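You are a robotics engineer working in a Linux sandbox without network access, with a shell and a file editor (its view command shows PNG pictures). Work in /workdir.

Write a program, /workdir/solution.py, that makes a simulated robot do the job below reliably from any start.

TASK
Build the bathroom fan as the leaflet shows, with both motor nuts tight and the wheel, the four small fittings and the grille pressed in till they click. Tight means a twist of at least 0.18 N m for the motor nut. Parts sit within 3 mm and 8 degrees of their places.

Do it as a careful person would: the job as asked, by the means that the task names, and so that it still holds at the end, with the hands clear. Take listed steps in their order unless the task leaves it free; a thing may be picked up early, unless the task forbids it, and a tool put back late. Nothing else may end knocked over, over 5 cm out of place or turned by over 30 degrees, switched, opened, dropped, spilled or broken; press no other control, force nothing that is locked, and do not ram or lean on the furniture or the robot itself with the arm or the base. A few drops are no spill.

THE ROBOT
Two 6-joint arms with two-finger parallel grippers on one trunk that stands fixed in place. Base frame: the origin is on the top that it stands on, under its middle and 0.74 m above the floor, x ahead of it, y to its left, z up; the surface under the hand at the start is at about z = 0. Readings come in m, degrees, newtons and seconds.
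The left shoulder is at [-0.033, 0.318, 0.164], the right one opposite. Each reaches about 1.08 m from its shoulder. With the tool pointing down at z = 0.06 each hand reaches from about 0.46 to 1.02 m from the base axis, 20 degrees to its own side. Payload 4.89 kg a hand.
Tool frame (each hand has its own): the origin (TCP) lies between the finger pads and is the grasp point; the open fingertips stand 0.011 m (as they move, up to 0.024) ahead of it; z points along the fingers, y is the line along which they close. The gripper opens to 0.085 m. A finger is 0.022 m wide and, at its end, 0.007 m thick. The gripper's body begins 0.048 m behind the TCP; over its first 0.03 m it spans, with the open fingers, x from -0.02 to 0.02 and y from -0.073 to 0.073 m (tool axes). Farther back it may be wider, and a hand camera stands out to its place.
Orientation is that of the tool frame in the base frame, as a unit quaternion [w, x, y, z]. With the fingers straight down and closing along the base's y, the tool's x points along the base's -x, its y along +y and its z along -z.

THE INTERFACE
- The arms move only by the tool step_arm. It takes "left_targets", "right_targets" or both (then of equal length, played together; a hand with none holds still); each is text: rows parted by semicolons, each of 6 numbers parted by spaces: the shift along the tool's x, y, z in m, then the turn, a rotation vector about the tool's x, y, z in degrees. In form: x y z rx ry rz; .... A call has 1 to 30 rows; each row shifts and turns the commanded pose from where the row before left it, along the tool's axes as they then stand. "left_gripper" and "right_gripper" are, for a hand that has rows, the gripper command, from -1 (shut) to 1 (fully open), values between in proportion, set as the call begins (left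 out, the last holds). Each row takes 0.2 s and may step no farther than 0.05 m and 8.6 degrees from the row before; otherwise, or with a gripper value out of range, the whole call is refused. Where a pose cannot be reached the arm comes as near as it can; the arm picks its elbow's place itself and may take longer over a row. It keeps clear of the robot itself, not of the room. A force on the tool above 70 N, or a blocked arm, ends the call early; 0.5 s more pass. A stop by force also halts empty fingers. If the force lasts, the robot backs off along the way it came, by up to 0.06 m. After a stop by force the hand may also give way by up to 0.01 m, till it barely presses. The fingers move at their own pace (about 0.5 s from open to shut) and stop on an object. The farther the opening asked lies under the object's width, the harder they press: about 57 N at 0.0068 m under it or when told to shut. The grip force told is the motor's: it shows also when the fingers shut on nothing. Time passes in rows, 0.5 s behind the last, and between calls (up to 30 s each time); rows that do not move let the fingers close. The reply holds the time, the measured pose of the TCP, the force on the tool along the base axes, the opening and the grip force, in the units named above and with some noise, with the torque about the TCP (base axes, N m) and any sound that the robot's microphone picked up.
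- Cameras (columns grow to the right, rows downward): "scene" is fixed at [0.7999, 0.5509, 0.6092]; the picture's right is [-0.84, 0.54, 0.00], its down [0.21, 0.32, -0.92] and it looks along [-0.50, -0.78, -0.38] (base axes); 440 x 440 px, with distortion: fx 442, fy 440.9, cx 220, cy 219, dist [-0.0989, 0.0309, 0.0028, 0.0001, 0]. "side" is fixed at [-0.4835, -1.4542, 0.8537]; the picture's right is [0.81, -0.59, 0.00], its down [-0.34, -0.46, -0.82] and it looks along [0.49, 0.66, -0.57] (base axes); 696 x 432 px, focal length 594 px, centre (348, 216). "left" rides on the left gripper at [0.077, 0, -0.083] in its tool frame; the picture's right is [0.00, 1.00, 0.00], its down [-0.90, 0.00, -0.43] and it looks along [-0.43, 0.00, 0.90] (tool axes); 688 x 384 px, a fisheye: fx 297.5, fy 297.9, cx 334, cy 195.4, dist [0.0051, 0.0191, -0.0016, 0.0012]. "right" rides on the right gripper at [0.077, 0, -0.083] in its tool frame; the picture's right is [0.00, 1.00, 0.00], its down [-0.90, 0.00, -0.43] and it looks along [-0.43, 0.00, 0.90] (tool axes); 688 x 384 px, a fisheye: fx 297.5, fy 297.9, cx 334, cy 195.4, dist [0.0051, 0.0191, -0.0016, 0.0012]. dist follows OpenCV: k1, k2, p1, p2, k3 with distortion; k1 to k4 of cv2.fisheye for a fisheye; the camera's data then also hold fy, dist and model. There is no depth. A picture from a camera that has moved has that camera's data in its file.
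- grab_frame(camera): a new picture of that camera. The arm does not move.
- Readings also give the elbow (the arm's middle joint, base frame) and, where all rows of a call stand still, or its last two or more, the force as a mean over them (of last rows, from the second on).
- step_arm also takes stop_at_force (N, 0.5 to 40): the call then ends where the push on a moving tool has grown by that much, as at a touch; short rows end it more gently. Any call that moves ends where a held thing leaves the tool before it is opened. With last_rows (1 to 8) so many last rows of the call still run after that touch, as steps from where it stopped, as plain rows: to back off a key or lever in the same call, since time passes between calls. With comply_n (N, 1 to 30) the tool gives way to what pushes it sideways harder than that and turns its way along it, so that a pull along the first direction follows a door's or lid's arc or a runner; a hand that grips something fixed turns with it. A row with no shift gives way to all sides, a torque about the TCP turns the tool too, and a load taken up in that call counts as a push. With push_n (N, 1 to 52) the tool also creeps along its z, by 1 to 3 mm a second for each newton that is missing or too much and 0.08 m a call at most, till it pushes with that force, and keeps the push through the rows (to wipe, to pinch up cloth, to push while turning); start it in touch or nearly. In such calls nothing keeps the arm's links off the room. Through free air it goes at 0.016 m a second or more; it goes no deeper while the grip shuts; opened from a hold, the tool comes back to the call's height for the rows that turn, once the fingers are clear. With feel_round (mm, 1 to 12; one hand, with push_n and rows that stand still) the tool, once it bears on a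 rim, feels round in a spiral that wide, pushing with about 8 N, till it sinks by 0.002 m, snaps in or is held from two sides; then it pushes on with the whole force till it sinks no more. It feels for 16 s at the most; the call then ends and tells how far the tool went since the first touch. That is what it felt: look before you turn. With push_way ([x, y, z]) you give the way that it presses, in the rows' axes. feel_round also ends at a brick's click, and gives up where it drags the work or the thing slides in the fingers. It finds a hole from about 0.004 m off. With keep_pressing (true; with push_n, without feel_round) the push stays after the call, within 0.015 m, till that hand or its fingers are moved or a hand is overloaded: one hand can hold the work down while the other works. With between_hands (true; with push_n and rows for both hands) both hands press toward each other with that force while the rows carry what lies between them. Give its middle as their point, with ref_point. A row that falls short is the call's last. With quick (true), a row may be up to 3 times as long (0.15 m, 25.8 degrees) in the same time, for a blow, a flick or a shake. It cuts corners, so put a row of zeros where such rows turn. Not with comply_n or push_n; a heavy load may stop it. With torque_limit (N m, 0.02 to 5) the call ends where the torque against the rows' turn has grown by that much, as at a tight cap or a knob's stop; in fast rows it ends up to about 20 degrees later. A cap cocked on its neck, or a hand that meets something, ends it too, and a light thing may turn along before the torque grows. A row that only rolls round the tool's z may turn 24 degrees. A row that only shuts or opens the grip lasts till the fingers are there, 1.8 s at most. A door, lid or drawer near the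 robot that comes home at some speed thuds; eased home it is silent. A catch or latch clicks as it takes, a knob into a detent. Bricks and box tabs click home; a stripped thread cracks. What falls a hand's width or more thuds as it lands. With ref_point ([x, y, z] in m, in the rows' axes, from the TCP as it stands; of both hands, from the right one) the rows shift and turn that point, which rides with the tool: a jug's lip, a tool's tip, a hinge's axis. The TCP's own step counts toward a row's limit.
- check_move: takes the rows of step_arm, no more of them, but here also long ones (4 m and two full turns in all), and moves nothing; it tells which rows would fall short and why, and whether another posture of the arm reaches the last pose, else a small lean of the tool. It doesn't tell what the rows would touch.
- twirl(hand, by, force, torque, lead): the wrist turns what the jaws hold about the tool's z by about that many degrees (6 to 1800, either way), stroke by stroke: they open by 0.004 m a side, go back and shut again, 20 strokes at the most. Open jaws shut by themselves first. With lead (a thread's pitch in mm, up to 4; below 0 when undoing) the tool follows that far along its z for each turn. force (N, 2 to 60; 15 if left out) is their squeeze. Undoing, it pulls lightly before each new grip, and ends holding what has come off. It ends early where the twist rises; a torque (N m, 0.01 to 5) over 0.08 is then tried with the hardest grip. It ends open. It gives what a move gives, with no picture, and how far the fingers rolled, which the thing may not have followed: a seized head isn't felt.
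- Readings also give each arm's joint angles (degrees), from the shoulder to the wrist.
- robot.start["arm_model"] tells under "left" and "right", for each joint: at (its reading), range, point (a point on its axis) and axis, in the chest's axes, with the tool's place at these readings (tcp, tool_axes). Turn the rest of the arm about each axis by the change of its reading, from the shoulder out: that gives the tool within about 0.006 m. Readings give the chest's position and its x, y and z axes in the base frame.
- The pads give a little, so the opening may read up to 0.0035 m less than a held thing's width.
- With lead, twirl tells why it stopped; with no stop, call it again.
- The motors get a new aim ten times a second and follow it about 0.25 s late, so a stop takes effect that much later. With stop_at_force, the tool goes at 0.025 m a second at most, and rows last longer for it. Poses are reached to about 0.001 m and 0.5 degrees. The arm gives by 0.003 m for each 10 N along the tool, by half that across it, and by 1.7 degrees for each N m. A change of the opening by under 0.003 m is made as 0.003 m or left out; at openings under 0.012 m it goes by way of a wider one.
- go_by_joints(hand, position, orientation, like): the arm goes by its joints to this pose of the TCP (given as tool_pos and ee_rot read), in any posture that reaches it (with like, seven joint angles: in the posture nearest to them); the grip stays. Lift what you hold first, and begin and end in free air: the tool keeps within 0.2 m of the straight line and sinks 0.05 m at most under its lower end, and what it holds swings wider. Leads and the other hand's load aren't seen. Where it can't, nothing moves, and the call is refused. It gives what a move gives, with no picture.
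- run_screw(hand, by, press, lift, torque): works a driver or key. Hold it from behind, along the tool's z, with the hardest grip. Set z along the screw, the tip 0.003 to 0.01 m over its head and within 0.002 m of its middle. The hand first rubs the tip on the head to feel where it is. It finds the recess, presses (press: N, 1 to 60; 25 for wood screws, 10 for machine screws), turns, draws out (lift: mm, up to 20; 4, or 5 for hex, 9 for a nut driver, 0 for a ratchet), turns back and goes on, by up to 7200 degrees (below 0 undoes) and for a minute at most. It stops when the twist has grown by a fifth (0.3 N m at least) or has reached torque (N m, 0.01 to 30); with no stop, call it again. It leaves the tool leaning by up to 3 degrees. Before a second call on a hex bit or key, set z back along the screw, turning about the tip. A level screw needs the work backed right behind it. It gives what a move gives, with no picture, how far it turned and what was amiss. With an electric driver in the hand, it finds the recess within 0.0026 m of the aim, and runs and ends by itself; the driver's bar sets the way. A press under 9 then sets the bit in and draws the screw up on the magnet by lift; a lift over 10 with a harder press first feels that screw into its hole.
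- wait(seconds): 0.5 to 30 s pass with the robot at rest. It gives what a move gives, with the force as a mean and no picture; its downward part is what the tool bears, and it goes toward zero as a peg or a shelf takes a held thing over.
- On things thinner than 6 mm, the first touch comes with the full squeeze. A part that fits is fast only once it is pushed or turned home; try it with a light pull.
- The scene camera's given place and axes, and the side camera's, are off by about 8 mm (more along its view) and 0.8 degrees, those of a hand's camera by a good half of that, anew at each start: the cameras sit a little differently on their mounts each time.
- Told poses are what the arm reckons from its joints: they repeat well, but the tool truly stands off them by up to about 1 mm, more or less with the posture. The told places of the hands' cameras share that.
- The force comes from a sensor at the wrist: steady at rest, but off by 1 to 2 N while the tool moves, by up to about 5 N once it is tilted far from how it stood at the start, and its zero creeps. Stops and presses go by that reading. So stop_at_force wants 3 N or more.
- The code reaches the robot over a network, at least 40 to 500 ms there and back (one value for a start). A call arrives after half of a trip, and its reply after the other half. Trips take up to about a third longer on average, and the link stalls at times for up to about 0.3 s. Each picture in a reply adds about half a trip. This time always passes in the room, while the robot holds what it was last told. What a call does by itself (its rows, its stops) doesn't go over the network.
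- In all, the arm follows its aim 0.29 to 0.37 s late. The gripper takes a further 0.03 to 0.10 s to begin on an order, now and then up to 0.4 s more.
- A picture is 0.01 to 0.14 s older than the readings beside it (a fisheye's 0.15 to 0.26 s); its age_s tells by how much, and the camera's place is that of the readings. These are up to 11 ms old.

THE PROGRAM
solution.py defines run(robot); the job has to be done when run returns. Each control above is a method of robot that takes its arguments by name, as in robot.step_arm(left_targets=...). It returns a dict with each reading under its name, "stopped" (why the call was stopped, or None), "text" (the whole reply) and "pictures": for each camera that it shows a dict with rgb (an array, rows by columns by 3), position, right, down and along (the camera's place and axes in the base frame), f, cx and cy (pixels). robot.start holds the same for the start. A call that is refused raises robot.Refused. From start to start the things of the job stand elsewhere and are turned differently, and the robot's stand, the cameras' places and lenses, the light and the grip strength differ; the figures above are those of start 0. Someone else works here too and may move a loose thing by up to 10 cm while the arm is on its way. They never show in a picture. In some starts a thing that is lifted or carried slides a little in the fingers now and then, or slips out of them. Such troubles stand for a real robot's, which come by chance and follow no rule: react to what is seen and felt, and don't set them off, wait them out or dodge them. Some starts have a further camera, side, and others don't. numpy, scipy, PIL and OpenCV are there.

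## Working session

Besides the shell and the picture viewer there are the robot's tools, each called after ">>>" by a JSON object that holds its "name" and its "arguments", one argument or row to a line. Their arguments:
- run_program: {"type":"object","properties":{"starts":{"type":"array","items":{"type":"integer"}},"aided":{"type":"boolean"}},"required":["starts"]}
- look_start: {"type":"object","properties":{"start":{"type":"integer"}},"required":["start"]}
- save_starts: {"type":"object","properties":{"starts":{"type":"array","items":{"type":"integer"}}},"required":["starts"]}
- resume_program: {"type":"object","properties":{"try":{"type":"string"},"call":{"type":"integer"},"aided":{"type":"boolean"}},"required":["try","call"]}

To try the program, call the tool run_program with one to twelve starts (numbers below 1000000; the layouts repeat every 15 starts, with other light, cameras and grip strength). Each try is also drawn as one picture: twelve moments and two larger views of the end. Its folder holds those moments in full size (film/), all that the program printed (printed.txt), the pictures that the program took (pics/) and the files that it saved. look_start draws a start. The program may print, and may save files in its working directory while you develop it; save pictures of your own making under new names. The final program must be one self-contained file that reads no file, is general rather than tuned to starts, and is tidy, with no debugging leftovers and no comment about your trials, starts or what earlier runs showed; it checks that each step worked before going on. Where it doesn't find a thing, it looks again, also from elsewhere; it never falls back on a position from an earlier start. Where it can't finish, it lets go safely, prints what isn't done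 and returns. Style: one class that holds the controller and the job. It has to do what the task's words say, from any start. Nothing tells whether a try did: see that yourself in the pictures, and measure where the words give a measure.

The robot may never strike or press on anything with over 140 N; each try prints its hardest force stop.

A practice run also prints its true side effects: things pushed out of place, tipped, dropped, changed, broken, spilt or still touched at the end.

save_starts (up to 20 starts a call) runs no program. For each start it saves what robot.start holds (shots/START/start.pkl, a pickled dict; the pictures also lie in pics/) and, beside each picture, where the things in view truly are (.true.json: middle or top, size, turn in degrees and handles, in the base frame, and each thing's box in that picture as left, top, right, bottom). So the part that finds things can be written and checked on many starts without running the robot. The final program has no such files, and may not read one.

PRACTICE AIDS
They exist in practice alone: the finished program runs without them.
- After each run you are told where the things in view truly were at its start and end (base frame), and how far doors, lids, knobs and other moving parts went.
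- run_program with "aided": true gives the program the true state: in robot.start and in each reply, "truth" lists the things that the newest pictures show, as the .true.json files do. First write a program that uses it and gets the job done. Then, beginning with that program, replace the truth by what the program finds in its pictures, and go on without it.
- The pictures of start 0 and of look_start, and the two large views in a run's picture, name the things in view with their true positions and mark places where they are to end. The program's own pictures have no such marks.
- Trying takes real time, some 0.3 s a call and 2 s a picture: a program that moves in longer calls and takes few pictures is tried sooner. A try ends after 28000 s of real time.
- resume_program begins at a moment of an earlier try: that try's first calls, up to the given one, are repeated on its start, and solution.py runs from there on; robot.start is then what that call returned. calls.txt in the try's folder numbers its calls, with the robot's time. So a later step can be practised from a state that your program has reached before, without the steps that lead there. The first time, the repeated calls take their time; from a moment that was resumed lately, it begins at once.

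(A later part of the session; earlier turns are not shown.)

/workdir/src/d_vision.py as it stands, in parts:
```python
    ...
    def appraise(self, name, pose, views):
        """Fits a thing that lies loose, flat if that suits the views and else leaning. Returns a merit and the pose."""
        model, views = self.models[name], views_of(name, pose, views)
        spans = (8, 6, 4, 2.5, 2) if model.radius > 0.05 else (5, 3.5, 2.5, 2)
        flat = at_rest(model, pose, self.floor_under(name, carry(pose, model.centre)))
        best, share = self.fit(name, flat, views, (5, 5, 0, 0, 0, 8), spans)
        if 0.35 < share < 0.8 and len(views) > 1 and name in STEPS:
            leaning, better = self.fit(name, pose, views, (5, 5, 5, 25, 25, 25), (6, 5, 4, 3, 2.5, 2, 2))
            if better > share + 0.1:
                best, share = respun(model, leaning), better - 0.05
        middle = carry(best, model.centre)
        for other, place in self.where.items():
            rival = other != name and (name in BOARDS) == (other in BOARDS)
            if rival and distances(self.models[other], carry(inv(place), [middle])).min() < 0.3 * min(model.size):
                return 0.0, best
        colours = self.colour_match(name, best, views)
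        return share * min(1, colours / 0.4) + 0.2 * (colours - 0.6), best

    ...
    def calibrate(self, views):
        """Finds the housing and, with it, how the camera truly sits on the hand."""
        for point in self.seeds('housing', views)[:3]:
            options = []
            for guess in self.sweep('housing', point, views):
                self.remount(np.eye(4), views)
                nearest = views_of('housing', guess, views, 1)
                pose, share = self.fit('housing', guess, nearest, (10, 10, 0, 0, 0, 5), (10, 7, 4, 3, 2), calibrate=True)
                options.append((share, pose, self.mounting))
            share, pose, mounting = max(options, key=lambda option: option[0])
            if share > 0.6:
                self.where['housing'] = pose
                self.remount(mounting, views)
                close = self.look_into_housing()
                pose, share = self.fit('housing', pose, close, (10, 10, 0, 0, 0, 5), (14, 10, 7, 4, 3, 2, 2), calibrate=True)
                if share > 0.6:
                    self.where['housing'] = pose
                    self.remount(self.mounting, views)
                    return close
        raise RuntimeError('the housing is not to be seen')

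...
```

```bash
cd /workdir && cat src/e_plan.py src/f_job.py
```

```text
    # ---- planning

    def gaps(self, points, within, *without):
        """The least distances from the points to the table, to the bench's surroundings and to each near part."""
        x, y, z = points.T
        gaps = [z.min(), np.minimum(0.9 * (0.52 + 0.5 * z - x), np.maximum(0.03 - y, z - 0.16)).min()]
        for model, pose in self.scene(*without):
            local = carry(inv(pose), points[z < carry(pose, model.corners)[:, 2].max() + within])
            local = local[(abs(local - model.centre) < model.size / 2 + within).all(axis=1)]
            if len(local):
                gaps += list(distances(model, local).min(axis=1))
        return np.array(gaps)

    def crowding(self, tool, opening, *without, way=(0, 0, 1)):
        """What it costs that the hand comes near things on its way down to this pose."""
        cost, points = 0.0, carry(tool, hand_points(opening))
        for back in (0, 0.012, 0.03, 0.06):
            gaps = 1000 * self.gaps(points + np.multiply(way, back), 0.005, *without)
            if gaps.min() < 0.7:
                return np.inf
            cost = max(cost, (np.maximum(5 - gaps, 0) ** 2).sum() / 4)
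        return cost

    def strain(self, tool):
        """What the arm's posture costs at this pose. The wrist cannot come close to the arm's foot."""
        wrist = carry(tool, [0, 0, -WRIST_LENGTH])
        room = self.polar(wrist)[1] - np.interp(wrist[2], (0.27, 0.32), (0.247, 0.2))
        angles = self.posture(tool) if room > 0 else None
        if angles is None or self.gaps(np.vstack([self.forward(angles)[1][3:5], wrist]), 0.07).min() < 0.062:
            return np.inf
        return (angles[5] / 70) ** 2 + 200 * max(0, 0.02 - room)

    def effort(self, tool):
        """What it costs to lean the hand like this and to turn it there."""
        return (180 - tilt_of(tool)) ** 2 / 300 + 30 * abs(tool[2, 1]) + apart(self.aim, tool)[1] / 60

    def holds(self, name, direct):
        """The ways, with their costs, to hold a thing as it lies: to carry it to its seat, or else to set it
        down nearer to upright."""
        model, job, pose, holds = self.models[name], STEPS[name], self.where[name], []
        sides = zip(range(0, 360, 90 if model.period else 15), itertools.cycle(job.widths))
        leans = range(-180, 180, 5) if not direct else [0] if kind_of(name) == 'nut' else range(-15, 20, 5)
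        rolls = not model.period and 45 < tilt_of(pose) < 135
        highest = (self.centre(name)[2] if rolls else carry(pose, model.corners)[:, 2].max()) - 0.004
        for (yaw, width), lean in itertools.product(sides, leans):
            grip = hanging(job.handle, yaw, lean) @ shift(z=job.bite - fingertip(width))
            stand = turn(y=-90 * np.sign(lean)) @ turn(z=-yaw) if tilt_of(pose) > 135 else turn()
            if not (width and workable(pose @ grip) and workable(stand @ grip)):
                continue
            for rest in (stand, pose):
                lack = carry(rest, model.corners)[:, 2].min() + 0.002 - pad_corners(rest @ grip, width)[0, 2]
                grip = shift(*(max(lack, 0) * rest[2, :3])) @ grip
            cost = self.effort(pose @ grip) + (180 - tilt_of(stand @ grip)) ** 2 / (10 if direct else 300)
            for lift, room in itertools.product((0, 0.003, 0.006), (0.012, 0.006)):
                tool = raised(pose @ grip, lift)
                if pad_corners(tool, width)[0, 2] < highest:
                    way = -tool[:3, 2] if self.polar(tool[:3, 3])[1] < 0.2 else np.array([0, 0, 1])
                    holds.append((cost + 1500 * lift + 300 * (0.012 - room), Record(
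                        name=name, tool=tool, grip=inv(pose) @ tool, way=way, width=width, opening=width + room,
                        stand=stand, direct=direct, firm=kind_of(name) != 'mount')))
        return holds

    def seat_poses(self, name):
        seat = self.where['housing'] @ STEPS[name].seat
        return [(0, seat @ turn(z=spin)) for spin in range(0, 360, self.models[name].period or 15)]

    def spare_spots(self, name, near):
        """Bare, level places with their costs, where a thing could be set down and taken up again."""
        grid, sky, need = bench_grid(0.004, 0), np.array([0.3, -0.6, 100]), self.models[name].radius + 0.008
        rays = unit(grid - sky).reshape(-1, 3)
        grid[..., 2] = np.maximum(sky[2] + rays[:, 2] * render(self.scene(name), sky, rays).depth, 0).reshape(grid.shape[:2])
        level = (grid[..., 2] < 0.007) & (cv2.morphologyEx(grid[..., 2], cv2.MORPH_GRADIENT, np.ones((3, 3))) < 0.002)
        room = 0.004 * cv2.distanceTransform(np.pad(level, 1).astype(np.uint8), cv2.DIST_L2, 5)[1:-1, 1:-1]
        past_housing = norm((grid + near)[..., :2] / 2 - self.where['housing'][:2, 3], axis=2) < 0.17
        cost = 20 * norm(grid - near, axis=2) + 150 * np.maximum(need + 0.02 - room, 0) + 5 * past_housing
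        cost[(room < need) | (abs(norm(grid[..., :2] - self.arm.foot, axis=2) - 0.45) > 0.17)] = np.inf
        spots = []
        while len(spots) < 6 and cost.min() < np.inf:
            best = np.unravel_index(cost.argmin(), cost.shape)
            spots.append((cost[best], grid[best]))
            cost[norm(grid - grid[best], axis=2) < 0.045] = np.inf
        return spots

    def spare_poses(self, hold, spots):
        model, poses = self.models[hold.name], []
        for (cost, point), yaw in itertools.product(spots, range(0, 360, 30)):
            pose = shift(*point) @ turn(z=yaw) @ hold.stand @ shift(*-model.centre)
            poses.append((cost, raised(pose, point[2] - carry(pose, model.corners)[:, 2].min())))
        return poses

    def placing(self, hold, poses, route):
        """The best of the poses to which the hand can bring a held thing after the route, or None."""
        def surcharge(pose):
            cost = self.crowding(pose @ hold.grip, hold.width + 0.008, hold.name)
            return cost + (cost < np.inf and self.strain(pose @ hold.grip))

        options = [(cost + self.effort(pose @ hold.grip) / 2, pose) for cost, pose in poses]
        for pose in itertools.islice(cheapest_first(options, surcharge), 4):
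            if self.in_reach([*route, self.way_up(pose @ hold.grip, load=hold), pose @ hold.grip]):
                return pose
        return None

    def plan(self, name):
        """A hold on a thing from which it can go to its seat, or failing that to a better place to take it from."""
        def surcharge(hold):
            cost = self.strain(hold.tool)
            return cost + (cost < np.inf and self.crowding(hold.tool, hold.opening, way=hold.way))

        for direct in (True, False):
            spots, refused = [] if direct else self.spare_spots(name, self.centre(name)), []
            for hold in cheapest_first(self.holds(name, direct), surcharge):
                if any(apart(hold.tool, other)[1] < 3 for other in refused):
                    continue
                route = [self.way_up(self.aim, self.way), self.way_up(hold.tool, hold.way), hold.tool,
                         self.way_up(hold.tool, hold.way, hold)]
                poses = self.seat_poses(name) if direct else self.spare_poses(hold, spots)
                if self.in_reach(route) and self.placing(hold, poses, route) is not None:
                    hold.hover = shift(*(HOVER * hold.way)) @ hold.tool
                    return hold
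                refused.append(hold.tool)
        raise RuntimeError('there is no room to take it')

    # ---- the job

    def take(self, name):
        """Looks at a thing from close by and picks it up."""
        views, hold = [], self.plan(name)
        for _ in range(4):
            self.travel(hold.hover, hold.way, opening=hold.opening)
            self.settle(hold.hover)
            views.append(self.snapshot())
            place = self.centre(name)
            merit = self.find(name, views, [place])
            self.trace(name, merit, self.where.get(name))
            if merit < 0.72 and len(views) == 1:
                views.append(self.look_at(place, yaw_of(self.aim) + 70, 0.2))
                merit = self.find(name, views, [place])
                self.trace(name, merit, self.where.get(name))
            if name not in self.where:
                raise RuntimeError('it is no longer there')
            hold = self.plan(name)
            distance, angle = apart(self.aim, hold.hover)
            if distance < 0.008 and angle < 12:
                break
        else:
            raise RuntimeError('it does not keep still')
        self.move(hold.hover, opening=hold.opening)
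        self.go(hold.tool, stop_at_force=7)
        if apart(self.tool(), hold.tool)[0] > 0.0025:
            raise RuntimeError('the fingers met something on their way down')
        self.settle(hold.tool, 0.001)
        self.go(opening=hold.width - (0.008 if hold.firm else 0.002))
        del self.where[name]
        if abs(self.gap() - hold.width) > 0.004 or self.reading['right_grasp_force'] < 5:
            self.go(opening=hold.opening)
            raise RuntimeError('the fingers did not close on it')
        self.held = hold
        self.move(self.way_up(self.aim, self.way))
        self.check_load(self.snapshot())

    def let_go(self):
        hold, self.held = self.held, None
        self.where[hold.name] = self.tool() @ inv(hold.grip)
        self.go(opening=hold.width + 0.008)

    def set_down(self):
        """Stands the held thing on a bare patch."""
        hold = self.held
        poses = self.spare_poses(hold, self.spare_spots(hold.name, self.aim[:3, 3] * (1, 1, 0)))
        pose = self.placing(hold, poses, [self.way_up(self.aim, self.way)])
        if pose is None:
            raise RuntimeError('there is no room to set it down')
        tool = pose @ hold.grip
        self.travel(raised(tool, 0.02))
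        self.settle(raised(tool, 0.02), 0.002)
        self.go(raised(tool, -0.004), stop_at_force=3.5)
        self.let_go()
        self.where[hold.name] = respun(self.models[hold.name], pose)
        self.move(self.way_up(self.aim))

    def insert(self, name):
        """Carries the held part to its seat and lowers it in."""
        job, hold = STEPS[name], self.held
        pose = self.placing(hold, self.seat_poses(name), [self.way_up(self.aim, self.way)])
        if pose is None:
            hold.direct = False
            raise RuntimeError('this grip does not suit its seat')
        seat = inv(self.where['housing']) @ pose
        aside = shift(x=0.005 * (name == 'collar'))

        def tool_at(height, offset=aside):
            return self.where['housing'] @ offset @ raised(seat, height) @ hold.grip

        def left():
            return (self.tool() @ inv(hold.grip))[2, 3] - job.seat[2, 3]

        self.travel(self.way_up(tool_at(0)))
        for height in (None, job.travel + 0.006):
            if height and self.go(tool_at(height), stop_at_force=7):
                raise RuntimeError('it met something above its seat')
            view = self.snapshot()
            self.check_load(view)
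            if name != 'grille':
                self.check_housing(view)
        self.settle(tool_at(job.travel + 0.006))
        self.heard = ''
        goal = tool_at(-0.003)
        if name == 'collar':
            if not self.go(tool_at(job.travel + 0.006, shift(x=-0.005)), stop_at_force=3):
                raise RuntimeError('it did not meet the wall')
            self.aim[:3, 3] = self.tool()[:3, 3]
            self.go(shift(*0.001 * self.where['housing'][:3, 0]) @ self.aim)
            goal = raised(self.aim, goal[2, 3] - self.aim[2, 3])
        self.go(goal, stop_at_force=5)
        if left() > job.travel - 0.003:
            self.push(20 if hold.firm else 9, 3, feel_round=4)
            if left() > job.travel - 0.0025:
                raise RuntimeError('it does not find its way in')
        self.trace('left', left(), None)

    def press(self, name):
        """Sets the fingertips on a part and presses it home."""
        job = STEPS[name]
        seat = self.where['housing'] @ job.seat
        tool = self.aim.copy()
        corners = pad_corners(tool, job.spread)
        tip = corners.mean(axis=0) if tilt_of(tool) > 177 else corners[0]
        tool = shift(*(carry(seat, (*job.handle[:2], job.top)) - tip)) @ tool
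        above = raised(tool, max(0, self.where[name][2, 3] - seat[2, 3]) + 0.008)
        self.move(raised(self.aim, above[2, 3] - self.aim[2, 3]), above)
        self.go(opening=job.spread)
        if not self.go(raised(tool, -0.005), stop_at_force=5):
            raise RuntimeError('it is not on its seat')
        self.trace('touch', self.tool()[2, 3] - tool[2, 3], None)
        for force in (25, 40, 52) if job.clicks else (15,):
            if force < 30 or 'snap' not in self.heard:
                self.push(force, 5)
        height = self.tool()[2, 3] - tool[2, 3]
        self.trace('pressed', height, None)
        self.move(self.way_up(self.aim))
        if abs(height) > 0.0025 or (job.clicks and 'snap' not in self.heard):
            raise RuntimeError('it has not gone home')

    def tighten(self, name):
        """Runs a nut down its stud till the twist rises."""
        job, hold, self.held = STEPS[name], self.held, None
        for _ in range(6):
            reply = self.call('twirl', hand='right', by=1800, lead=1.0, torque=0.25)
            self.aim = self.tool()
            if 'twist' in (reply['stopped'] or ''):
                break
            stud = carry(self.where['housing'] @ job.seat, (0, 0, 0.0075 + fingertip(hold.width)))
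            self.settle(hanging((*stud[:2], max(stud[2], self.aim[2, 3])), yaw_of(self.aim)))
        else:
            raise RuntimeError('it does not come tight')
        self.where[name] = self.where['housing'] @ job.seat
        self.settle(hanging(self.aim[:3, 3], yaw_of(self.aim)))

    def install(self, name):
        """Does one step of the leaflet, trying again after a mishap."""
        last = []
        for _ in range(10):
            try:
                if not self.held:
                    if name not in self.where:
                        self.look_for(name, last)
                    last = [self.centre(name)]
                    self.take(name)
                if not self.held.direct:
                    self.set_down()
                    continue
                self.insert(name)
                if kind_of(name) == 'nut':
                    self.tighten(name)
                else:
                    self.let_go()
                self.press(name)
                self.join(name)
                return True
            except RuntimeError as trouble:
                print(f'{name}: {trouble}')
                self.trace(name + ' TROUBLE ' + str(trouble), 0, None)
                if not self.held and self.where.pop(name, None) is None:
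                    last = [self.tool()[:3, 3]]
                self.go(self.way_up(self.aim, self.way))
        return False

    def join(self, name):
        """From now on the part belongs to the housing's model."""
        view = self.snapshot()
        job, housing = STEPS[name], self.models['housing']
        pose, share = self.fit(name, self.where['housing'] @ job.seat, [view], (2, 2, 0, 0, 0, 2))
        self.trace(name + ' seated', share, pose)
        del self.where[name]
        parts = [moved(part, job.seat[:3, 3]) for part in self.models[name].parts]
        self.models['housing'] = solid(housing.parts + parts, housing.colour, housing.period)
        self.fitted.append(name)

    def build(self):
        self.park_left_hand()
        self.survey()
        for name in STEPS:
            if not self.install(name):
                break
        print('fitted:', self.fitted)
```

```bash
cd /workdir && cat dev/base.py dev/j.py build.py tools/lg.sh tools/mock.py tools/off.py tools/t_zoom.py
```

```text
import pickle, time, traceback, re
def f3(v, k=1000, n=1): return '[' + ' '.join('%.*f' % (n, x * k) for x in np.ravel(v)) + ']'
def fp(T): return 'None' if T is None else f3(T[:3, 3]) + ' yaw %.1f z%s' % (yaw_of(T), f3(T[:3, 2], 1, 2))
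KNOWN = re.compile(r'^(time_s|left_|right_|chest|right joints|left joints|truth|stops so far)')
class Spy:
    def __init__(s, robot):
        s.r = robot; s.start = robot.start; s.Refused = robot.Refused; s.n = 0; s.shots = []; s.last = {k: v for k, v in robot.start.items() if k not in ('pictures', 'truth')}; s.truth = robot.start.get('truth'); s.f = open('log.txt', 'w')
    def log(s, *a): print(*a, file=s.f, flush=True)
    def __getattr__(s, name):
        def f(**kw):
            r = getattr(s.r, name)(**kw); s.n += 1
            if r.get('truth'): s.truth = r['truth']
            if name == 'grab_frame':
                s.shots.append((str(s.n), r['pictures'][kw['camera']], {**s.last, **{k: v for k, v in r.items() if k != 'pictures'}}))
                s.log(s.n, 'pic', kw['camera']); return r
            if name == 'check_move':
                s.log(s.n, 'check', r['text'][:150]); return r
            s.last = {**s.last, **{k: v for k, v in r.items() if k not in ('pictures', 'truth')}}
            h = kw.get('hand') or ('left' if 'left_targets' in kw else 'right')
            o = {k: (round(v, 3) if isinstance(v, float) else v) for k, v in kw.items() if not k.endswith('targets') and k != 'hand'}
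            w, x, y, z = r[h + '_ee_rot']; T = shift(*r[h + '_tool_pos']); T[:3, :3] = Rotation.from_quat([x, y, z, w]).as_matrix()
            extra = [l.replace("the force on the tool changed by as much as was asked; the commanded pose now lies on the row\x27s line, as far along as the tool got","TOUCH") for l in r['text'].split('\n') if not KNOWN.match(l)]
            s.log(s.n, 't%.0f' % r['time_s'], h[0].upper(), name if name != 'step_arm' else 'x%d' % (kw[h + '_targets'].count(';') + 1), o or '', fp(T), 'F', f3(r[h + '_ft_force'], 1), 'Tz %.2f' % r[h + '_ft_torque'][2],
                  'g %.1f/%.0f' % (r[h + '_finger_gap'] * 1000, r[h + '_grasp_force']), *extra)
            return r
        return f
    def save(s): pickle.dump(s.shots, open('shots.pkl', 'wb'))
def run(robot):
    spy = Spy(robot)
    try: main(spy)
    except Exception:
        spy.log(traceback.format_exc()); print(traceback.format_exc()[-600:])
    finally: spy.save()
KIND={'fan housing':'housing','motor mount':'mount','fan motor':'motor','duct collar':'collar','motor nut':'nut','motor capacitor':'capacitor','blower wheel':'wheel','fan grille':'grille','fan receptacle':'receptacle','cable gland':'gland','humidity sensor':'sensor','fan parts board':'board','fan grille board':'board'}
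def main(r):
    class B(FanBuilder):
        def trace(b,what,value,pose):
            name=b.held.name if what=='load' else what.replace(' seated','');extra=''
            if pose is not None and name in b.models:
                m=MODELS[kind_of(name)];c=carry(pose,m.centre);extra=f3(c)+' tilt %.0f yaw %.1f'%(tilt_of(pose),bearing(pose[:3,0]))
                if what=='load': extra+=' slid '+f3(carry(inv(b.tool()),c)-carry(inv(b.held.grip),m.centre))
                T=[t for t in r.truth or [] if KIND.get(t['name'])==kind_of(name)]
                if T: t=min(T,key=lambda t:norm(c-t['centre']));extra+=' | err '+f3(c-t['centre'])+' tilt %s yaw %s'%(t.get('tilt'),t['yaw'])
            r.log('   >>',what,'%.4g'%value,extra)
        def snapshot(b):
            v=FanBuilder.snapshot(b);r.shots[-1][2]['state']=dict(mounting=b.mounting,tint=b.tint,where=dict(b.where),fitted=list(b.fitted),held=b.held and dict(vars(b.held)));return v
        def survey(b):
            FanBuilder.survey(b)
            for n in b.models:
                if n in b.where: b.trace(n,0,b.where[n])
                else: r.log('   >> MISSING',n);print('missing',n)
        def install(b,name):
            r.log('=====',name,'cpu %.0f'%time.process_time());r.save()
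            return FanBuilder.install(b,name) and name!=globals().get('UNTIL')
    B(r).build()
import sys,glob
s=''.join(open(f).read() for f in sorted(glob.glob('/workdir/src/*.py')))
if len(sys.argv)>1:
    s+='\n\n'+open('/workdir/dev/base.py').read()
    for a in sys.argv[1:]:
        s+='\n\n'+(open(f'/workdir/dev/{a}.py').read() if '=' not in a else a+'\n')
open('/workdir/solution.py','w').write(s)
compile(s,'solution.py','exec')
#!/bin/bash
# usage: lg.sh run [from] [to] [width]
d=$(ls -d /workdir/runs/$1* | head -1)
grep -v " pic \| check " $d/log.txt | sed "s/z\[[-0. 1]* -1.00\]//; s/'right_gripper'/G/; s/'//g; s/stopped in row \([0-9]*\) (right hand)/STOP\1/" | sed -n "${2:-1},${3:-\$}p" | cut -c1-${4:-200}
"""crude offline robot: python3 tools/mock.py LAYOUT [seed for troubles]; runs solution.py (dev build) in /tmp/mockN"""
import sys,os,json,glob,pickle,numpy as np
exec(compile(open('/workdir/solution.py').read(),'/workdir/solution.py','exec'),globals())
K={'fan housing':'housing','motor mount':'mount','fan motor':'motor','duct collar':'collar','motor nut':'nut','motor capacitor':'capacitor','blower wheel':'wheel','fan grille':'grille','fan receptacle':'receptacle','cable gland':'gland','humidity sensor':'sensor','fan parts board':'board','fan grille board':'board'}
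class Mock:
    class Refused(Exception): pass
    def __init__(s,n,seed):
        s.start=pickle.load(open(f'/workdir/shots/{n}/start.pkl','rb'));s.b=FanBuilder(s);s.T=s.b.tool();s.g=.085;s.f=0;s.held=None;s.t=0;s.things=[];s.rng=np.random.default_rng(seed);s.trouble=seed>0
        s.pic=s.start['pictures']['right'];C=shift(*s.pic['position']);C[:3,:3]=np.transpose([s.pic[a] for a in('right','down','along')]);s.cam=inv(s.T)@C
        for f in glob.glob(f'/workdir/shots/{n}/pics/*.true.json'):
            d=json.load(open(f));d=d['things'] if isinstance(d,dict) else d
            for t in d:
                if t['name'] in K and not any(o.name==t['name'] and norm(np.subtract(o.c,t['centre']))<.008 for o in s.things):
                    m=MODELS[K[t['name']]];yaw=0 if (t.get('tilt',0)>45 and not m.period) else t['yaw']
                    s.things.append(Record(name=t['name'],c=t['centre'],kind=K[t['name']],m=m,seat=None,P=shift(*t['centre'])@turn(z=yaw)@turn(x=t.get('tilt',0))@shift(*-m.centre)))
        if sum(t.kind=='board' for t in s.things)<2: s.things.append(Record(name='fan grille board',kind='board',m=MODELS['board'],seat=None,P=shift(.35,-.3)@turn(z=-90)))
        s.H=[t for t in s.things if t.kind=='housing'][0]
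    def reply(s,stopped=None,heard=None):
        q=Rotation.from_matrix(s.T[:3,:3]).as_quat();a=s.b.posture(s.T);s.a=np.insert(a,2,0) if a is not None else s.a;s.t+=1
        d=dict(time_s=s.t,right_tool_pos=s.T[:3,3].tolist(),right_ee_rot=[q[3],*q[:3]],right_finger_gap=s.g,right_grasp_force=s.f,right_ft_force=[0,0,0],right_ft_torque=[0,0,0],stopped=stopped,text=stopped or '',heard=heard)
        d['right_joint angles']=s.a.tolist();return {**{k:v for k,v in s.start.items() if k.startswith('left')},**d}
    def check_move(s,**k): return {'text':''}
    def seat_of(s,t,P,within):
        for n,j in STEPS.items():
            if kind_of(n)==t.kind and norm((s.H.P@j.seat)[:2,3]-P[:2,3])<within and P[2,2]>.98: return j
    def floor(s,t,P):
        c=carry(P,t.m.centre);r=render([(o.m,o.P) for o in s.things if o is not t],c,np.array([[0,0,-1.]]));return max(0,c[2]-r.depth[0])
    def blocked(s,T,way):
        if s.held:
            t=s.held;P=T@t.rel
            if t.kind=='collar' and way[2]>-.5: return (inv(s.H.P)@P)[0,3]<.1215
            j=s.seat_of(t,P,.0015)
            if j: return P[2,3]<j.seat[2,3]+.001*j.clicks+.0065*(t.kind=='nut')
            j=s.seat_of(t,P,.01)
            return P[2,3]<j.seat[2,3]+j.travel if j else carry(P,t.m.corners)[:,2].min()<s.floor(t,P)
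        p=carry(T,hand_points(s.g));p=p[p[:,2]<p[:,2].min()+.004]
        return p[:,2].min()<0 or any(distances(t.m,carry(inv(t.P),p)).min()<0 for t in s.things if norm(t.P[:3,3]-T[:3,3])<.25)
    def drop(s):
        t,s.held,s.f=s.held,None,0;j=s.seat_of(t,t.P,.0015)
        if j: t.P[2,3]=j.seat[2,3]+.001*j.clicks;t.seat=j
        else: t.P=at_rest(t.m,t.P,s.floor(t,t.P))
    def twirl(s,**k):
        if s.held: z=s.held.P[2,3];t=s.held;s.drop();s.T=raised(s.T,t.P[2,3]-z)
        s.g=.034;return s.reply('the twist at the wrist rose to the torque asked for')
    def wait(s,**k): return s.reply()
    def step_arm(s,right_targets=None,right_gripper=None,stop_at_force=None,push_n=None,feel_round=None,**k):
        if right_targets is None: return s.reply()
        R=[list(map(float,r.split())) for r in right_targets.split(';')];assert len(R)<=30
        if right_gripper is not None:
            g=(right_gripper+1)/2*.085
            if s.held and g>s.g: s.drop()
            if not s.held and g<s.g:
                tip=carry(s.T,[0,0,fingertip(s.g)-.003])
                for t in s.things:
                    line=tip+np.outer(np.arange(-s.g/2,s.g/2,.0002),s.T[:3,1]);line=np.vstack([line+d*s.T[:3,0] for d in (-.006,0,.006)]);ins=np.flatnonzero((distances(t.m,carry(inv(t.P),line)).min(0)<0).reshape(3,-1).any(0))
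                    if t.kind not in('housing','board') and len(ins) and np.ptp(ins)*.0002>g:
                        g=np.ptp(ins)*.0002;s.held=t;s.f=50;t.P=shift(*(s.T[:3,1]*(s.g/2-(ins[0]+ins[-1])*.0001)))@t.P;t.rel=inv(s.T)@t.P;s.cmd=(right_gripper+1)/2*.085
            if not(s.held and g<s.g and s.held is not None and 'ins' not in dir()): s.g=g
        if push_n:
            if s.held and feel_round:
                j=s.seat_of(s.held,s.held.P,.004)
                if j: s.T=shift(*((s.H.P@j.seat)[:3,3]-s.held.P[:3,3]+[0,0,.001*j.clicks+.0065*(s.held.kind=='nut')]))@s.T;s.held.P=s.T@s.held.rel
            elif not s.held and push_n>30:
                for t in s.things:
                    if t.seat and t.seat.clicks and norm(t.P[:2,3]-s.T[:2,3])<.01 and t.P[2,3]>t.seat.seat[2,3]+1e-4: t.P[2,3]-=.001;s.T=raised(s.T,-.001);return s.reply(None,'snap')
            return s.reply()
        for r in R:
            assert norm(r[:3])<=.05 and norm(r[3:])<=8.6,r
            n=int(norm(r[:3])/.0005)+1 if stop_at_force else 1;T0=s.T
            for i in range(1,n+1):
                T=T0@shift(*np.multiply(r[:3],i/n))@turn(*np.multiply(r[3:],i/n))
                if stop_at_force and s.blocked(T,unit(T[:3,3]-T0[:3,3])): return s.reply('the force on the tool changed by as much as was asked')
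                s.T=T
                if s.held: s.held.P=T@s.held.rel
            if s.trouble and s.held and s.rng.random()<.008:
                t=s.held;print('MOCK slip',t.kind,t.P[:3,3].round(3));t.P=shift(*s.rng.normal(0,.01,2))@t.P@shift(*t.m.centre)@t.m.rests[s.rng.integers(len(t.m.rests))]@shift(*-t.m.centre);s.drop();s.g=s.cmd;return s.reply('a held thing left the tool')
        return s.reply()
    def grab_frame(s,camera):
        C=s.T@s.cam;p=dict(s.pic,position=C[:3,3].tolist(),right=C[:3,0].tolist(),down=C[:3,1].tolist(),along=C[:3,2].tolist())
        v=Record(pose=C@shift(.002,-.003,.002)@turn(.3,-.4,.2),centre=np.array([p['cx'],p['cy']]),focal=np.array([p['f'],p['fy']]),lens=np.r_[p['dist'][::-1],1])
        r=render([(t.m,t.P) for t in s.things],v.pose[:3,3],sight(v,np.mgrid[0:384,0:688][::-1].reshape(2,-1).T))
        p['rgb']=np.clip(cv2.GaussianBlur((r.colour*r.light[:,None]).reshape(384,688,3),(0,0),.8)+s.rng.normal(0,2,(384,688,3)),0,255).astype(np.uint8)
        return {'pictures':{'right':p},'text':'','stopped':None,'truth':[dict(name=t.name,centre=carry(t.P,t.m.centre).round(4).tolist(),yaw=round(bearing(t.P[:3,0])),tilt=round(tilt_of(t.P))) for t in s.things]}
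n=int(sys.argv[1]);os.makedirs(f'/workdir/runs/mock{n}',exist_ok=True);os.chdir(f'/workdir/runs/mock{n}')
run(Mock(n,int(sys.argv[2]) if len(sys.argv)>2 else 0))
"""offline harness: replays stored pictures through the program's vision"""
import sys,glob,pickle,time,numpy as np,cv2
src=''.join(open(f).read() for f in sorted(glob.glob('/workdir/src/*.py')))
exec(compile(src,'sol','exec'),globals())
def f3(v,k=1000,n=1): return '['+' '.join('%.*f'%(n,x*k) for x in np.ravel(v))+']'
class Fake:
    def __init__(s,run):
        s.shots=[x for x in pickle.load(open(glob.glob(f'/workdir/runs/{run}*/shots.pkl')[0],'rb'))]
        s.start=s.shots[0][2]; s.k=0
    def grab_frame(s,camera):
        n,p,r=s.shots[s.k]; return {**r,'pictures':{'right':p}}
    def index(s,n): return [x[0] for x in s.shots].index(str(n))
def setup(run):
    r=Fake(run);return r,FanBuilder(r)
def view(b,k):
    b.robot.k=k;return b.snapshot()
KIND={'fan housing':'housing','motor mount':'mount','fan motor':'motor','duct collar':'collar','motor nut':'nut','motor capacitor':'capacitor','blower wheel':'wheel','fan grille':'grille','fan receptacle':'receptacle','cable gland':'gland','humidity sensor':'sensor','fan parts board':'board','fan grille board':'board'}
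def truths(r,ks=None):
    out=[]
    for k,(n,p,rep) in enumerate(r.shots):
        if ks is not None and k not in ks: continue
        for t in rep.get('truth',[]):
            if t['name'] in KIND and not any(o['name']==t['name'] and norm(np.subtract(o['centre'],t['centre']))<.008 for o in out): out.append({**t,'kind':KIND[t['name']]})
    return out
def tpose(t):
    m=MODELS[t['kind']];return shift(*t['centre'])@turn(z=t['yaw'])@shift(*-m.centre)
def overlay(b,v,names=None,z=2,mask=True):
    im=cv2.resize(np.clip(255*(v.image/255)**.8,0,255).astype(np.uint8),None,fx=z,fy=z,interpolation=cv2.INTER_CUBIC)
    if mask: im[cv2.morphologyEx(cv2.resize(v.clear,None,fx=z,fy=z,interpolation=0),cv2.MORPH_GRADIENT,np.ones((2,2)))>0]=(0,255,255)
    for n in names or b.where:
        e=expected_edges(v,b.models[n],b.where[n],b.scene(n))
        if len(e.points)==0: continue
        o,w=match_edges(v,e,2)
        for u,oo,ww in zip(e.pixels,o,w): cv2.circle(im,tuple((((u+.5)*z-.5)*8).round().astype(int).tolist()),8,(0,255,0) if abs(oo)<1.1 and ww>.15 else (255,0,255),-1,cv2.LINE_AA,3)
    return im
def show(im,n='a'): cv2.imwrite(f'/workdir/view/{n}.png',np.ascontiguousarray(im[:,:,::-1]))
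import sys;sys.path.insert(0,'/workdir/tools')
from off import *
def crop(v,p,half,size=300):
    """perspective close-up centred on p, half = half width in m"""
    o=v.pose[:3,3];z=unit(p-o);x=unit(np.cross(v.pose[:3,1],z));y=np.cross(z,x)
    g=(np.mgrid[0:size,0:size][::-1].transpose(1,2,0)+.5)/size*2-1
    px=project(v,p+half*(g[...,:1]*x+g[...,1:]*y)).astype(np.float32)
    im=np.clip(255*(np.maximum(cv2.remap(v.image,px[...,0],px[...,1],cv2.INTER_CUBIC),0)/255)**.7,0,255).astype(np.uint8)
    def to(P):
        d=P-o;d=d/(d@z)[:,None]*norm(p-o);return (np.c_[d@x,d@y]/half+1)/2*size-.5
    return im,to
def crop_over(b,v,name,pose,p=None,half=.03,size=300,both=True):
    m=b.models[name];im,to=crop(v,carry(pose,m.centre) if p is None else p,half,size);raw=im.copy()
    e=expected_edges(v,m,pose,b.scene(name))
    if len(e.points):
        o,w=match_edges(v,e,2)
        for u,oo,ww in zip(to(e.points),o,w): cv2.circle(im,tuple((u*8).round().astype(int).tolist()),10,(0,255,0) if abs(oo)<1.1 and ww>.15 else (255,0,255),-1,cv2.LINE_AA,3)
    return np.hstack([raw,im]) if both else im
if __name__=='__main__':
    rowsl=[]
    for s,k in ((4,5),(6,7),(2,8)):
        r,b=setup(f'016_start{s}');b.mounting,P=pickle.load(open(f'view/cal_{s}.pkl','rb'));v=view(b,k)
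        rowsl.append(np.hstack([crop_over(b,v,'housing',P,carry(P,np.array(p)/1000),.035,300,False) for p in ((60,-70,35),(-60,-70,35),(60,70,35),(-60,70,35),(62,0,30))]))
    show(np.vstack(rowsl))
```

View /workdir/start0/pics/000_scene.png

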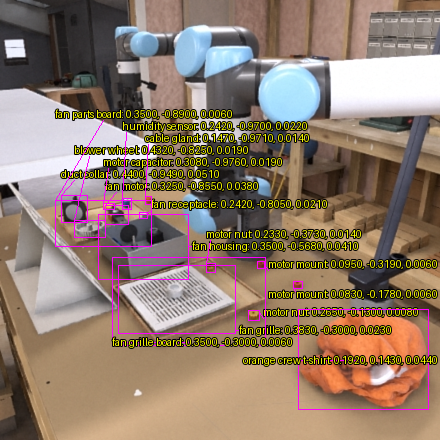

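```bash
cd /workdir && sed -i 's/, views_of(name, pose, views)/, self.views_of(name, pose, views)/; s/nearest = views_of(/nearest = self.views_of(/' src/d_vision.py && grep -n "views_of" src/*.py && python3 build.py j && export OMP_NUM_THREADS=1 && (time timeout 500 python3 tools/mock.py 4) 2>&1 | tail -20 & 
cd /workdir; sleep 3; export OMP_NUM_THREADS=1; (time timeout 500 python3 tools/mock.py 7) 2>&1 | tail -20; wait
```

```text
src/d_vision.py:92:    def views_of(self, name, pose, views, count=3):
src/d_vision.py:132:        views = self.views_of(name, shift(*(point - model.centre)), views, 2)
src/d_vision.py:169:        model, views = self.models[name], self.views_of(name, pose, views)
src/d_vision.py:226:                nearest = self.views_of('housing', guess, views, 1)
fitted: ['mount 1', 'mount 2', 'motor', 'nut 1', 'nut 2', 'wheel', 'gland', 'receptacle', 'sensor', 'capacitor', 'collar', 'grille']

real	1m22.071s
user	1m20.571s
sys	0m0.846s
fitted: ['mount 1', 'mount 2', 'motor', 'nut 1', 'nut 2', 'wheel', 'gland']

real	1m30.631s
user	1m29.405s
sys	0m0.638s
```

```bash
cd /workdir && grep -n ">>\|=====" runs/mock7/log.txt | cut -c1-170 | tail -60; grep -n ">>\|=====" runs/mock4/log.txt | cut -c1-170 | tail -20
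```

```text
274:   >> housing 0.9862 [368.0 -596.0 41.0] tilt 0 yaw -88.0 | err [-0.0 0.0 0.0] tilt 0 yaw -88
277:   >> load 1 [370.0 -653.4 58.5] tilt 0 yaw 107.0 slid [0.0 -0.0 -0.0] | err [-0.0 0.1 0.0] tilt 0 yaw 107
278:   >> housing 0.9931 [368.0 -596.0 41.0] tilt 0 yaw -88.0 | err [-0.0 0.0 0.0] tilt 0 yaw -88
280:   >> left 0.006775 
285:   >> touch 0.0002965 
287:   >> pressed 0.0002965 
290:   >> nut 2 seated 1 [369.9 -653.6 42.0] tilt 0 yaw -88.0 | err [-0.1 -0.1 0.0] tilt 0 yaw 107
291:===== wheel cpu 49
297:   >> wheel 1.068 [432.0 -825.0 19.0] tilt 0 yaw 180.0 | err [-0.0 -0.0 0.0] tilt 0 yaw -90
305:   >> load 0.9532 [432.0 -825.0 118.0] tilt 0 yaw 180.0 slid [0.0 -0.0 0.0] | err [0.1 0.0 0.0] tilt 0 yaw -90
310:   >> load 0.951 [367.8 -591.5 118.0] tilt 0 yaw -178.0 slid [-0.0 -0.0 0.0] | err [0.0 0.0 0.0] tilt 0 yaw -88
311:   >> housing 0.9728 [368.0 -596.0 41.0] tilt 0 yaw -88.0 | err [-0.0 -0.0 0.0] tilt 0 yaw -88
314:   >> load 0.9453 [367.8 -591.5 91.0] tilt 0 yaw -178.0 slid [-0.0 -0.0 -0.0] | err [0.0 0.1 0.0] tilt 0 yaw -88
315:   >> housing 0.9904 [368.0 -596.0 41.0] tilt 0 yaw -88.0 | err [-0.0 -0.0 0.0] tilt 0 yaw -88
317:   >> left 0.001419 
322:   >> touch 0.001464 
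325:   >> pressed 0.0004637 
328:   >> wheel seated 0.9879 [367.8 -591.6 67.0] tilt 0 yaw -88.0 | err [-0.0 0.0 0.0] tilt 0 yaw -88
329:===== gland cpu 53
335:   >> gland 1.071 [150.0 -845.0 14.0] tilt 0 yaw 180.0 | err [-0.0 -0.0 0.0] tilt 0 yaw 135
343:   >> load 1 [150.0 -845.0 119.0] tilt 0 yaw -180.0 slid [0.0 -0.0 -0.0] | err [0.1 0.1 0.0] tilt 0 yaw 135
348:   >> load 1 [299.9 -653.9 119.0] tilt 0 yaw -133.0 slid [0.0 -0.0 -0.0] | err [-0.1 0.1 0.0] tilt 0 yaw -178
349:   >> housing 0.9651 [368.0 -596.0 41.0] tilt 0 yaw -88.0 | err [-0.0 -0.0 0.0] tilt 0 yaw -88
352:   >> load 1 [300.0 -653.9 68.9] tilt 0 yaw -133.0 slid [-0.0 -0.0 0.1] | err [-0.0 0.1 -0.1] tilt 0 yaw -178
353:   >> housing 0.9507 [368.0 -596.0 41.0] tilt 0 yaw -88.0 | err [-0.0 -0.0 0.0] tilt 0 yaw -88
355:   >> left 0.0009904 
360:   >> touch 0.001496 
363:   >> pressed 0.0004962 
366:   >> gland seated 1 [300.0 -654.1 54.0] tilt 0 yaw -88.0 | err [0.1 -0.1 0.0] tilt 0 yaw -178
367:===== receptacle cpu 57
373:   >> receptacle 1.077 [239.9 -791.0 16.0] tilt 90 yaw 76.0 | err [-0.1 0.0 -0.0] tilt 90 yaw 76
379:   >> receptacle 1.07 [239.9 -791.0 16.0] tilt 90 yaw 75.9 | err [-0.1 -0.0 -0.0] tilt 90 yaw 76
387:   >> load 0.9902 [240.0 -791.0 115.3] tilt 90 yaw 75.9 slid [0.2 -0.0 -0.3] | err [-0.0 0.1 0.3] tilt 90 yaw 76
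399:   >> receptacle 1.075 [260.1 -816.3 21.0] tilt 180 yaw 29.9 | err [-0.0 -0.0 0.0] tilt 0 yaw 30
405:   >> receptacle 1.076 [260.1 -816.4 21.0] tilt 180 yaw 29.9 | err [-0.0 -0.1 0.0] tilt 0 yaw 30
413:   >> load 1 [259.8 -815.8 120.1] tilt 180 yaw 29.9 slid [0.5 -0.0 -0.5] | err [-0.2 0.6 0.1] tilt 0 yaw 30
425:   >> receptacle 1.077 [259.9 -816.0 16.0] tilt 90 yaw 29.9 | err [0.0 -0.0 -0.0] tilt 90 yaw 30
431:   >> receptacle 1.077 [259.9 -816.0 16.0] tilt 90 yaw 29.8 | err [-0.0 0.0 -0.0] tilt 90 yaw 30
439:   >> load 0.9903 [259.9 -816.0 115.3] tilt 90 yaw 29.8 slid [0.2 -0.0 -0.2] | err [0.1 -0.0 0.3] tilt 90 yaw 30
451:   >> receptacle 1.075 [268.1 -832.3 21.0] tilt 180 yaw 30.0 | err [-0.0 0.0 0.0] tilt 0 yaw 30
457:   >> receptacle 1.076 [268.1 -832.3 21.0] tilt 180 yaw 29.9 | err [-0.0 -0.0 0.0] tilt 0 yaw 30
465:   >> load 1 [267.7 -831.8 120.1] tilt 180 yaw 29.9 slid [0.5 -0.0 -0.5] | err [-0.3 0.6 0.1] tilt 0 yaw 30
477:   >> receptacle 1.077 [259.9 -820.0 16.0] tilt 90 yaw 29.9 | err [0.0 -0.0 -0.0] tilt 90 yaw 30
483:   >> receptacle 1.077 [259.9 -820.0 16.0] tilt 90 yaw 29.8 | err [-0.0 0.0 -0.0] tilt 90 yaw 30
491:   >> load 0.9709 [259.9 -820.0 115.3] tilt 90 yaw 29.8 slid [0.2 -0.0 -0.2] | err [0.1 0.0 0.3] tilt 90 yaw 30
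503:   >> receptacle 1.075 [268.1 -836.3 21.0] tilt 180 yaw 30.1 | err [-0.0 0.0 0.0] tilt 0 yaw 30
509:   >> receptacle 1.076 [268.1 -836.3 21.0] tilt 180 yaw 30.0 | err [-0.0 -0.0 0.0] tilt 0 yaw 30
517:   >> load 0.987 [267.7 -835.7 120.1] tilt 180 yaw 30.0 slid [0.5 0.0 -0.5] | err [-0.3 0.6 0.1] tilt 0 yaw 30
529:   >> receptacle 1.077 [259.9 -824.1 16.0] tilt 90 yaw 29.8 | err [0.0 -0.1 -0.0] tilt 90 yaw 30
535:   >> receptacle 1.077 [259.9 -824.0 16.0] tilt 90 yaw 29.8 | err [-0.0 0.0 -0.0] tilt 90 yaw 30
543:   >> load 0.9804 [259.9 -824.0 115.2] tilt 90 yaw 29.8 slid [0.2 -0.0 -0.1] | err [0.1 0.0 0.2] tilt 90 yaw 30
555:   >> receptacle 1.074 [268.0 -840.1 21.0] tilt 180 yaw 29.9 | err [-0.1 0.1 0.0] tilt 0 yaw 30
561:   >> receptacle 1.075 [268.0 -840.2 21.0] tilt 180 yaw 29.9 | err [-0.1 -0.0 0.0] tilt 0 yaw 30
569:   >> load 1 [267.7 -839.6 120.1] tilt 180 yaw 29.9 slid [0.5 -0.0 -0.5] | err [-0.3 0.7 0.1] tilt 0 yaw 30
581:   >> receptacle 1.077 [259.9 -828.1 16.0] tilt 90 yaw 29.9 | err [0.0 -0.1 -0.0] tilt 90 yaw 30
587:   >> receptacle 1.077 [259.9 -828.0 16.0] tilt 90 yaw 29.8 | err [-0.0 0.0 -0.0] tilt 90 yaw 30
595:   >> load 0.9903 [259.9 -828.0 115.3] tilt 90 yaw 29.8 slid [0.2 -0.0 -0.2] | err [0.1 -0.0 0.3] tilt 90 yaw 30
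607:   >> receptacle 1.075 [268.1 -844.3 21.0] tilt 180 yaw 30.0 | err [-0.0 0.0 0.0] tilt 0 yaw 30
613:   >> receptacle 1.076 [268.1 -844.3 21.0] tilt 180 yaw 30.0 | err [-0.0 -0.0 0.0] tilt 0 yaw 30
621:   >> load 0.974 [267.8 -843.8 120.1] tilt 180 yaw 30.0 slid [0.4 -0.0 -0.5] | err [-0.2 0.5 0.1] tilt 0 yaw 30
563:===== collar cpu 74
571:   >> collar 1.066 [423.0 -990.1 51.0] tilt 0 yaw -66.9 | err [0.0 -0.1 -0.0] tilt 0 yaw -67
580:   >> load 1 [423.0 -990.1 149.9] tilt 0 yaw -66.9 slid [-0.0 -0.0 0.1] | err [0.1 -0.1 -0.1] tilt 0 yaw -67
585:   >> load 1 [183.7 -554.8 150.0] tilt 0 yaw 168.1 slid [0.0 -0.0 0.0] | err [-0.1 -0.0 -0.1] tilt 0 yaw 168
586:   >> housing 0.9914 [304.0 -579.7 41.0] tilt 0 yaw 168.1 | err [-0.0 0.3 0.0] tilt 0 yaw 168
589:   >> load 1 [183.9 -554.4 111.0] tilt 0 yaw 168.1 slid [-0.0 -0.0 0.0] | err [-0.1 -0.1 -0.1] tilt 0 yaw 168
590:   >> housing 0.9979 [304.0 -579.8 41.0] tilt 0 yaw 168.1 | err [-0.0 0.2 0.0] tilt 0 yaw 168
594:   >> left 2.389e-07 
599:   >> touch 0.0002963 
601:   >> pressed 0.0002963 
604:   >> collar seated 0.9932 [188.8 -555.3 48.0] tilt 0 yaw 168.1 | err [0.2 -0.0 0.0] tilt 0 yaw 168
605:===== grille cpu 77
611:   >> grille 1.078 [383.1 -300.0 22.5] tilt 0 yaw 90.1 | err [0.1 0.0 -0.5] tilt 0 yaw -90
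619:   >> load 1 [383.0 -300.0 122.0] tilt 0 yaw 90.1 slid [0.1 -0.0 -0.5] | err [0.0 0.1 -0.0] tilt 0 yaw -90
624:   >> load 1 [308.4 -580.7 121.5] tilt 0 yaw -11.9 slid [-0.0 -0.0 0.0] | err [0.1 -0.1 0.0] tilt 0 yaw 168
627:   >> load 1 [308.4 -580.7 104.5] tilt 0 yaw -11.9 slid [0.0 -0.0 0.0] | err [0.1 -0.1 0.0] tilt 0 yaw 168
629:   >> left 0.001003 
634:   >> touch 0.001278 
637:   >> pressed 0.0002778 
640:   >> grille seated 1 [308.3 -580.7 91.5] tilt 0 yaw 168.1 | err [0.0 -0.1 0.0] tilt 0 yaw 168
```

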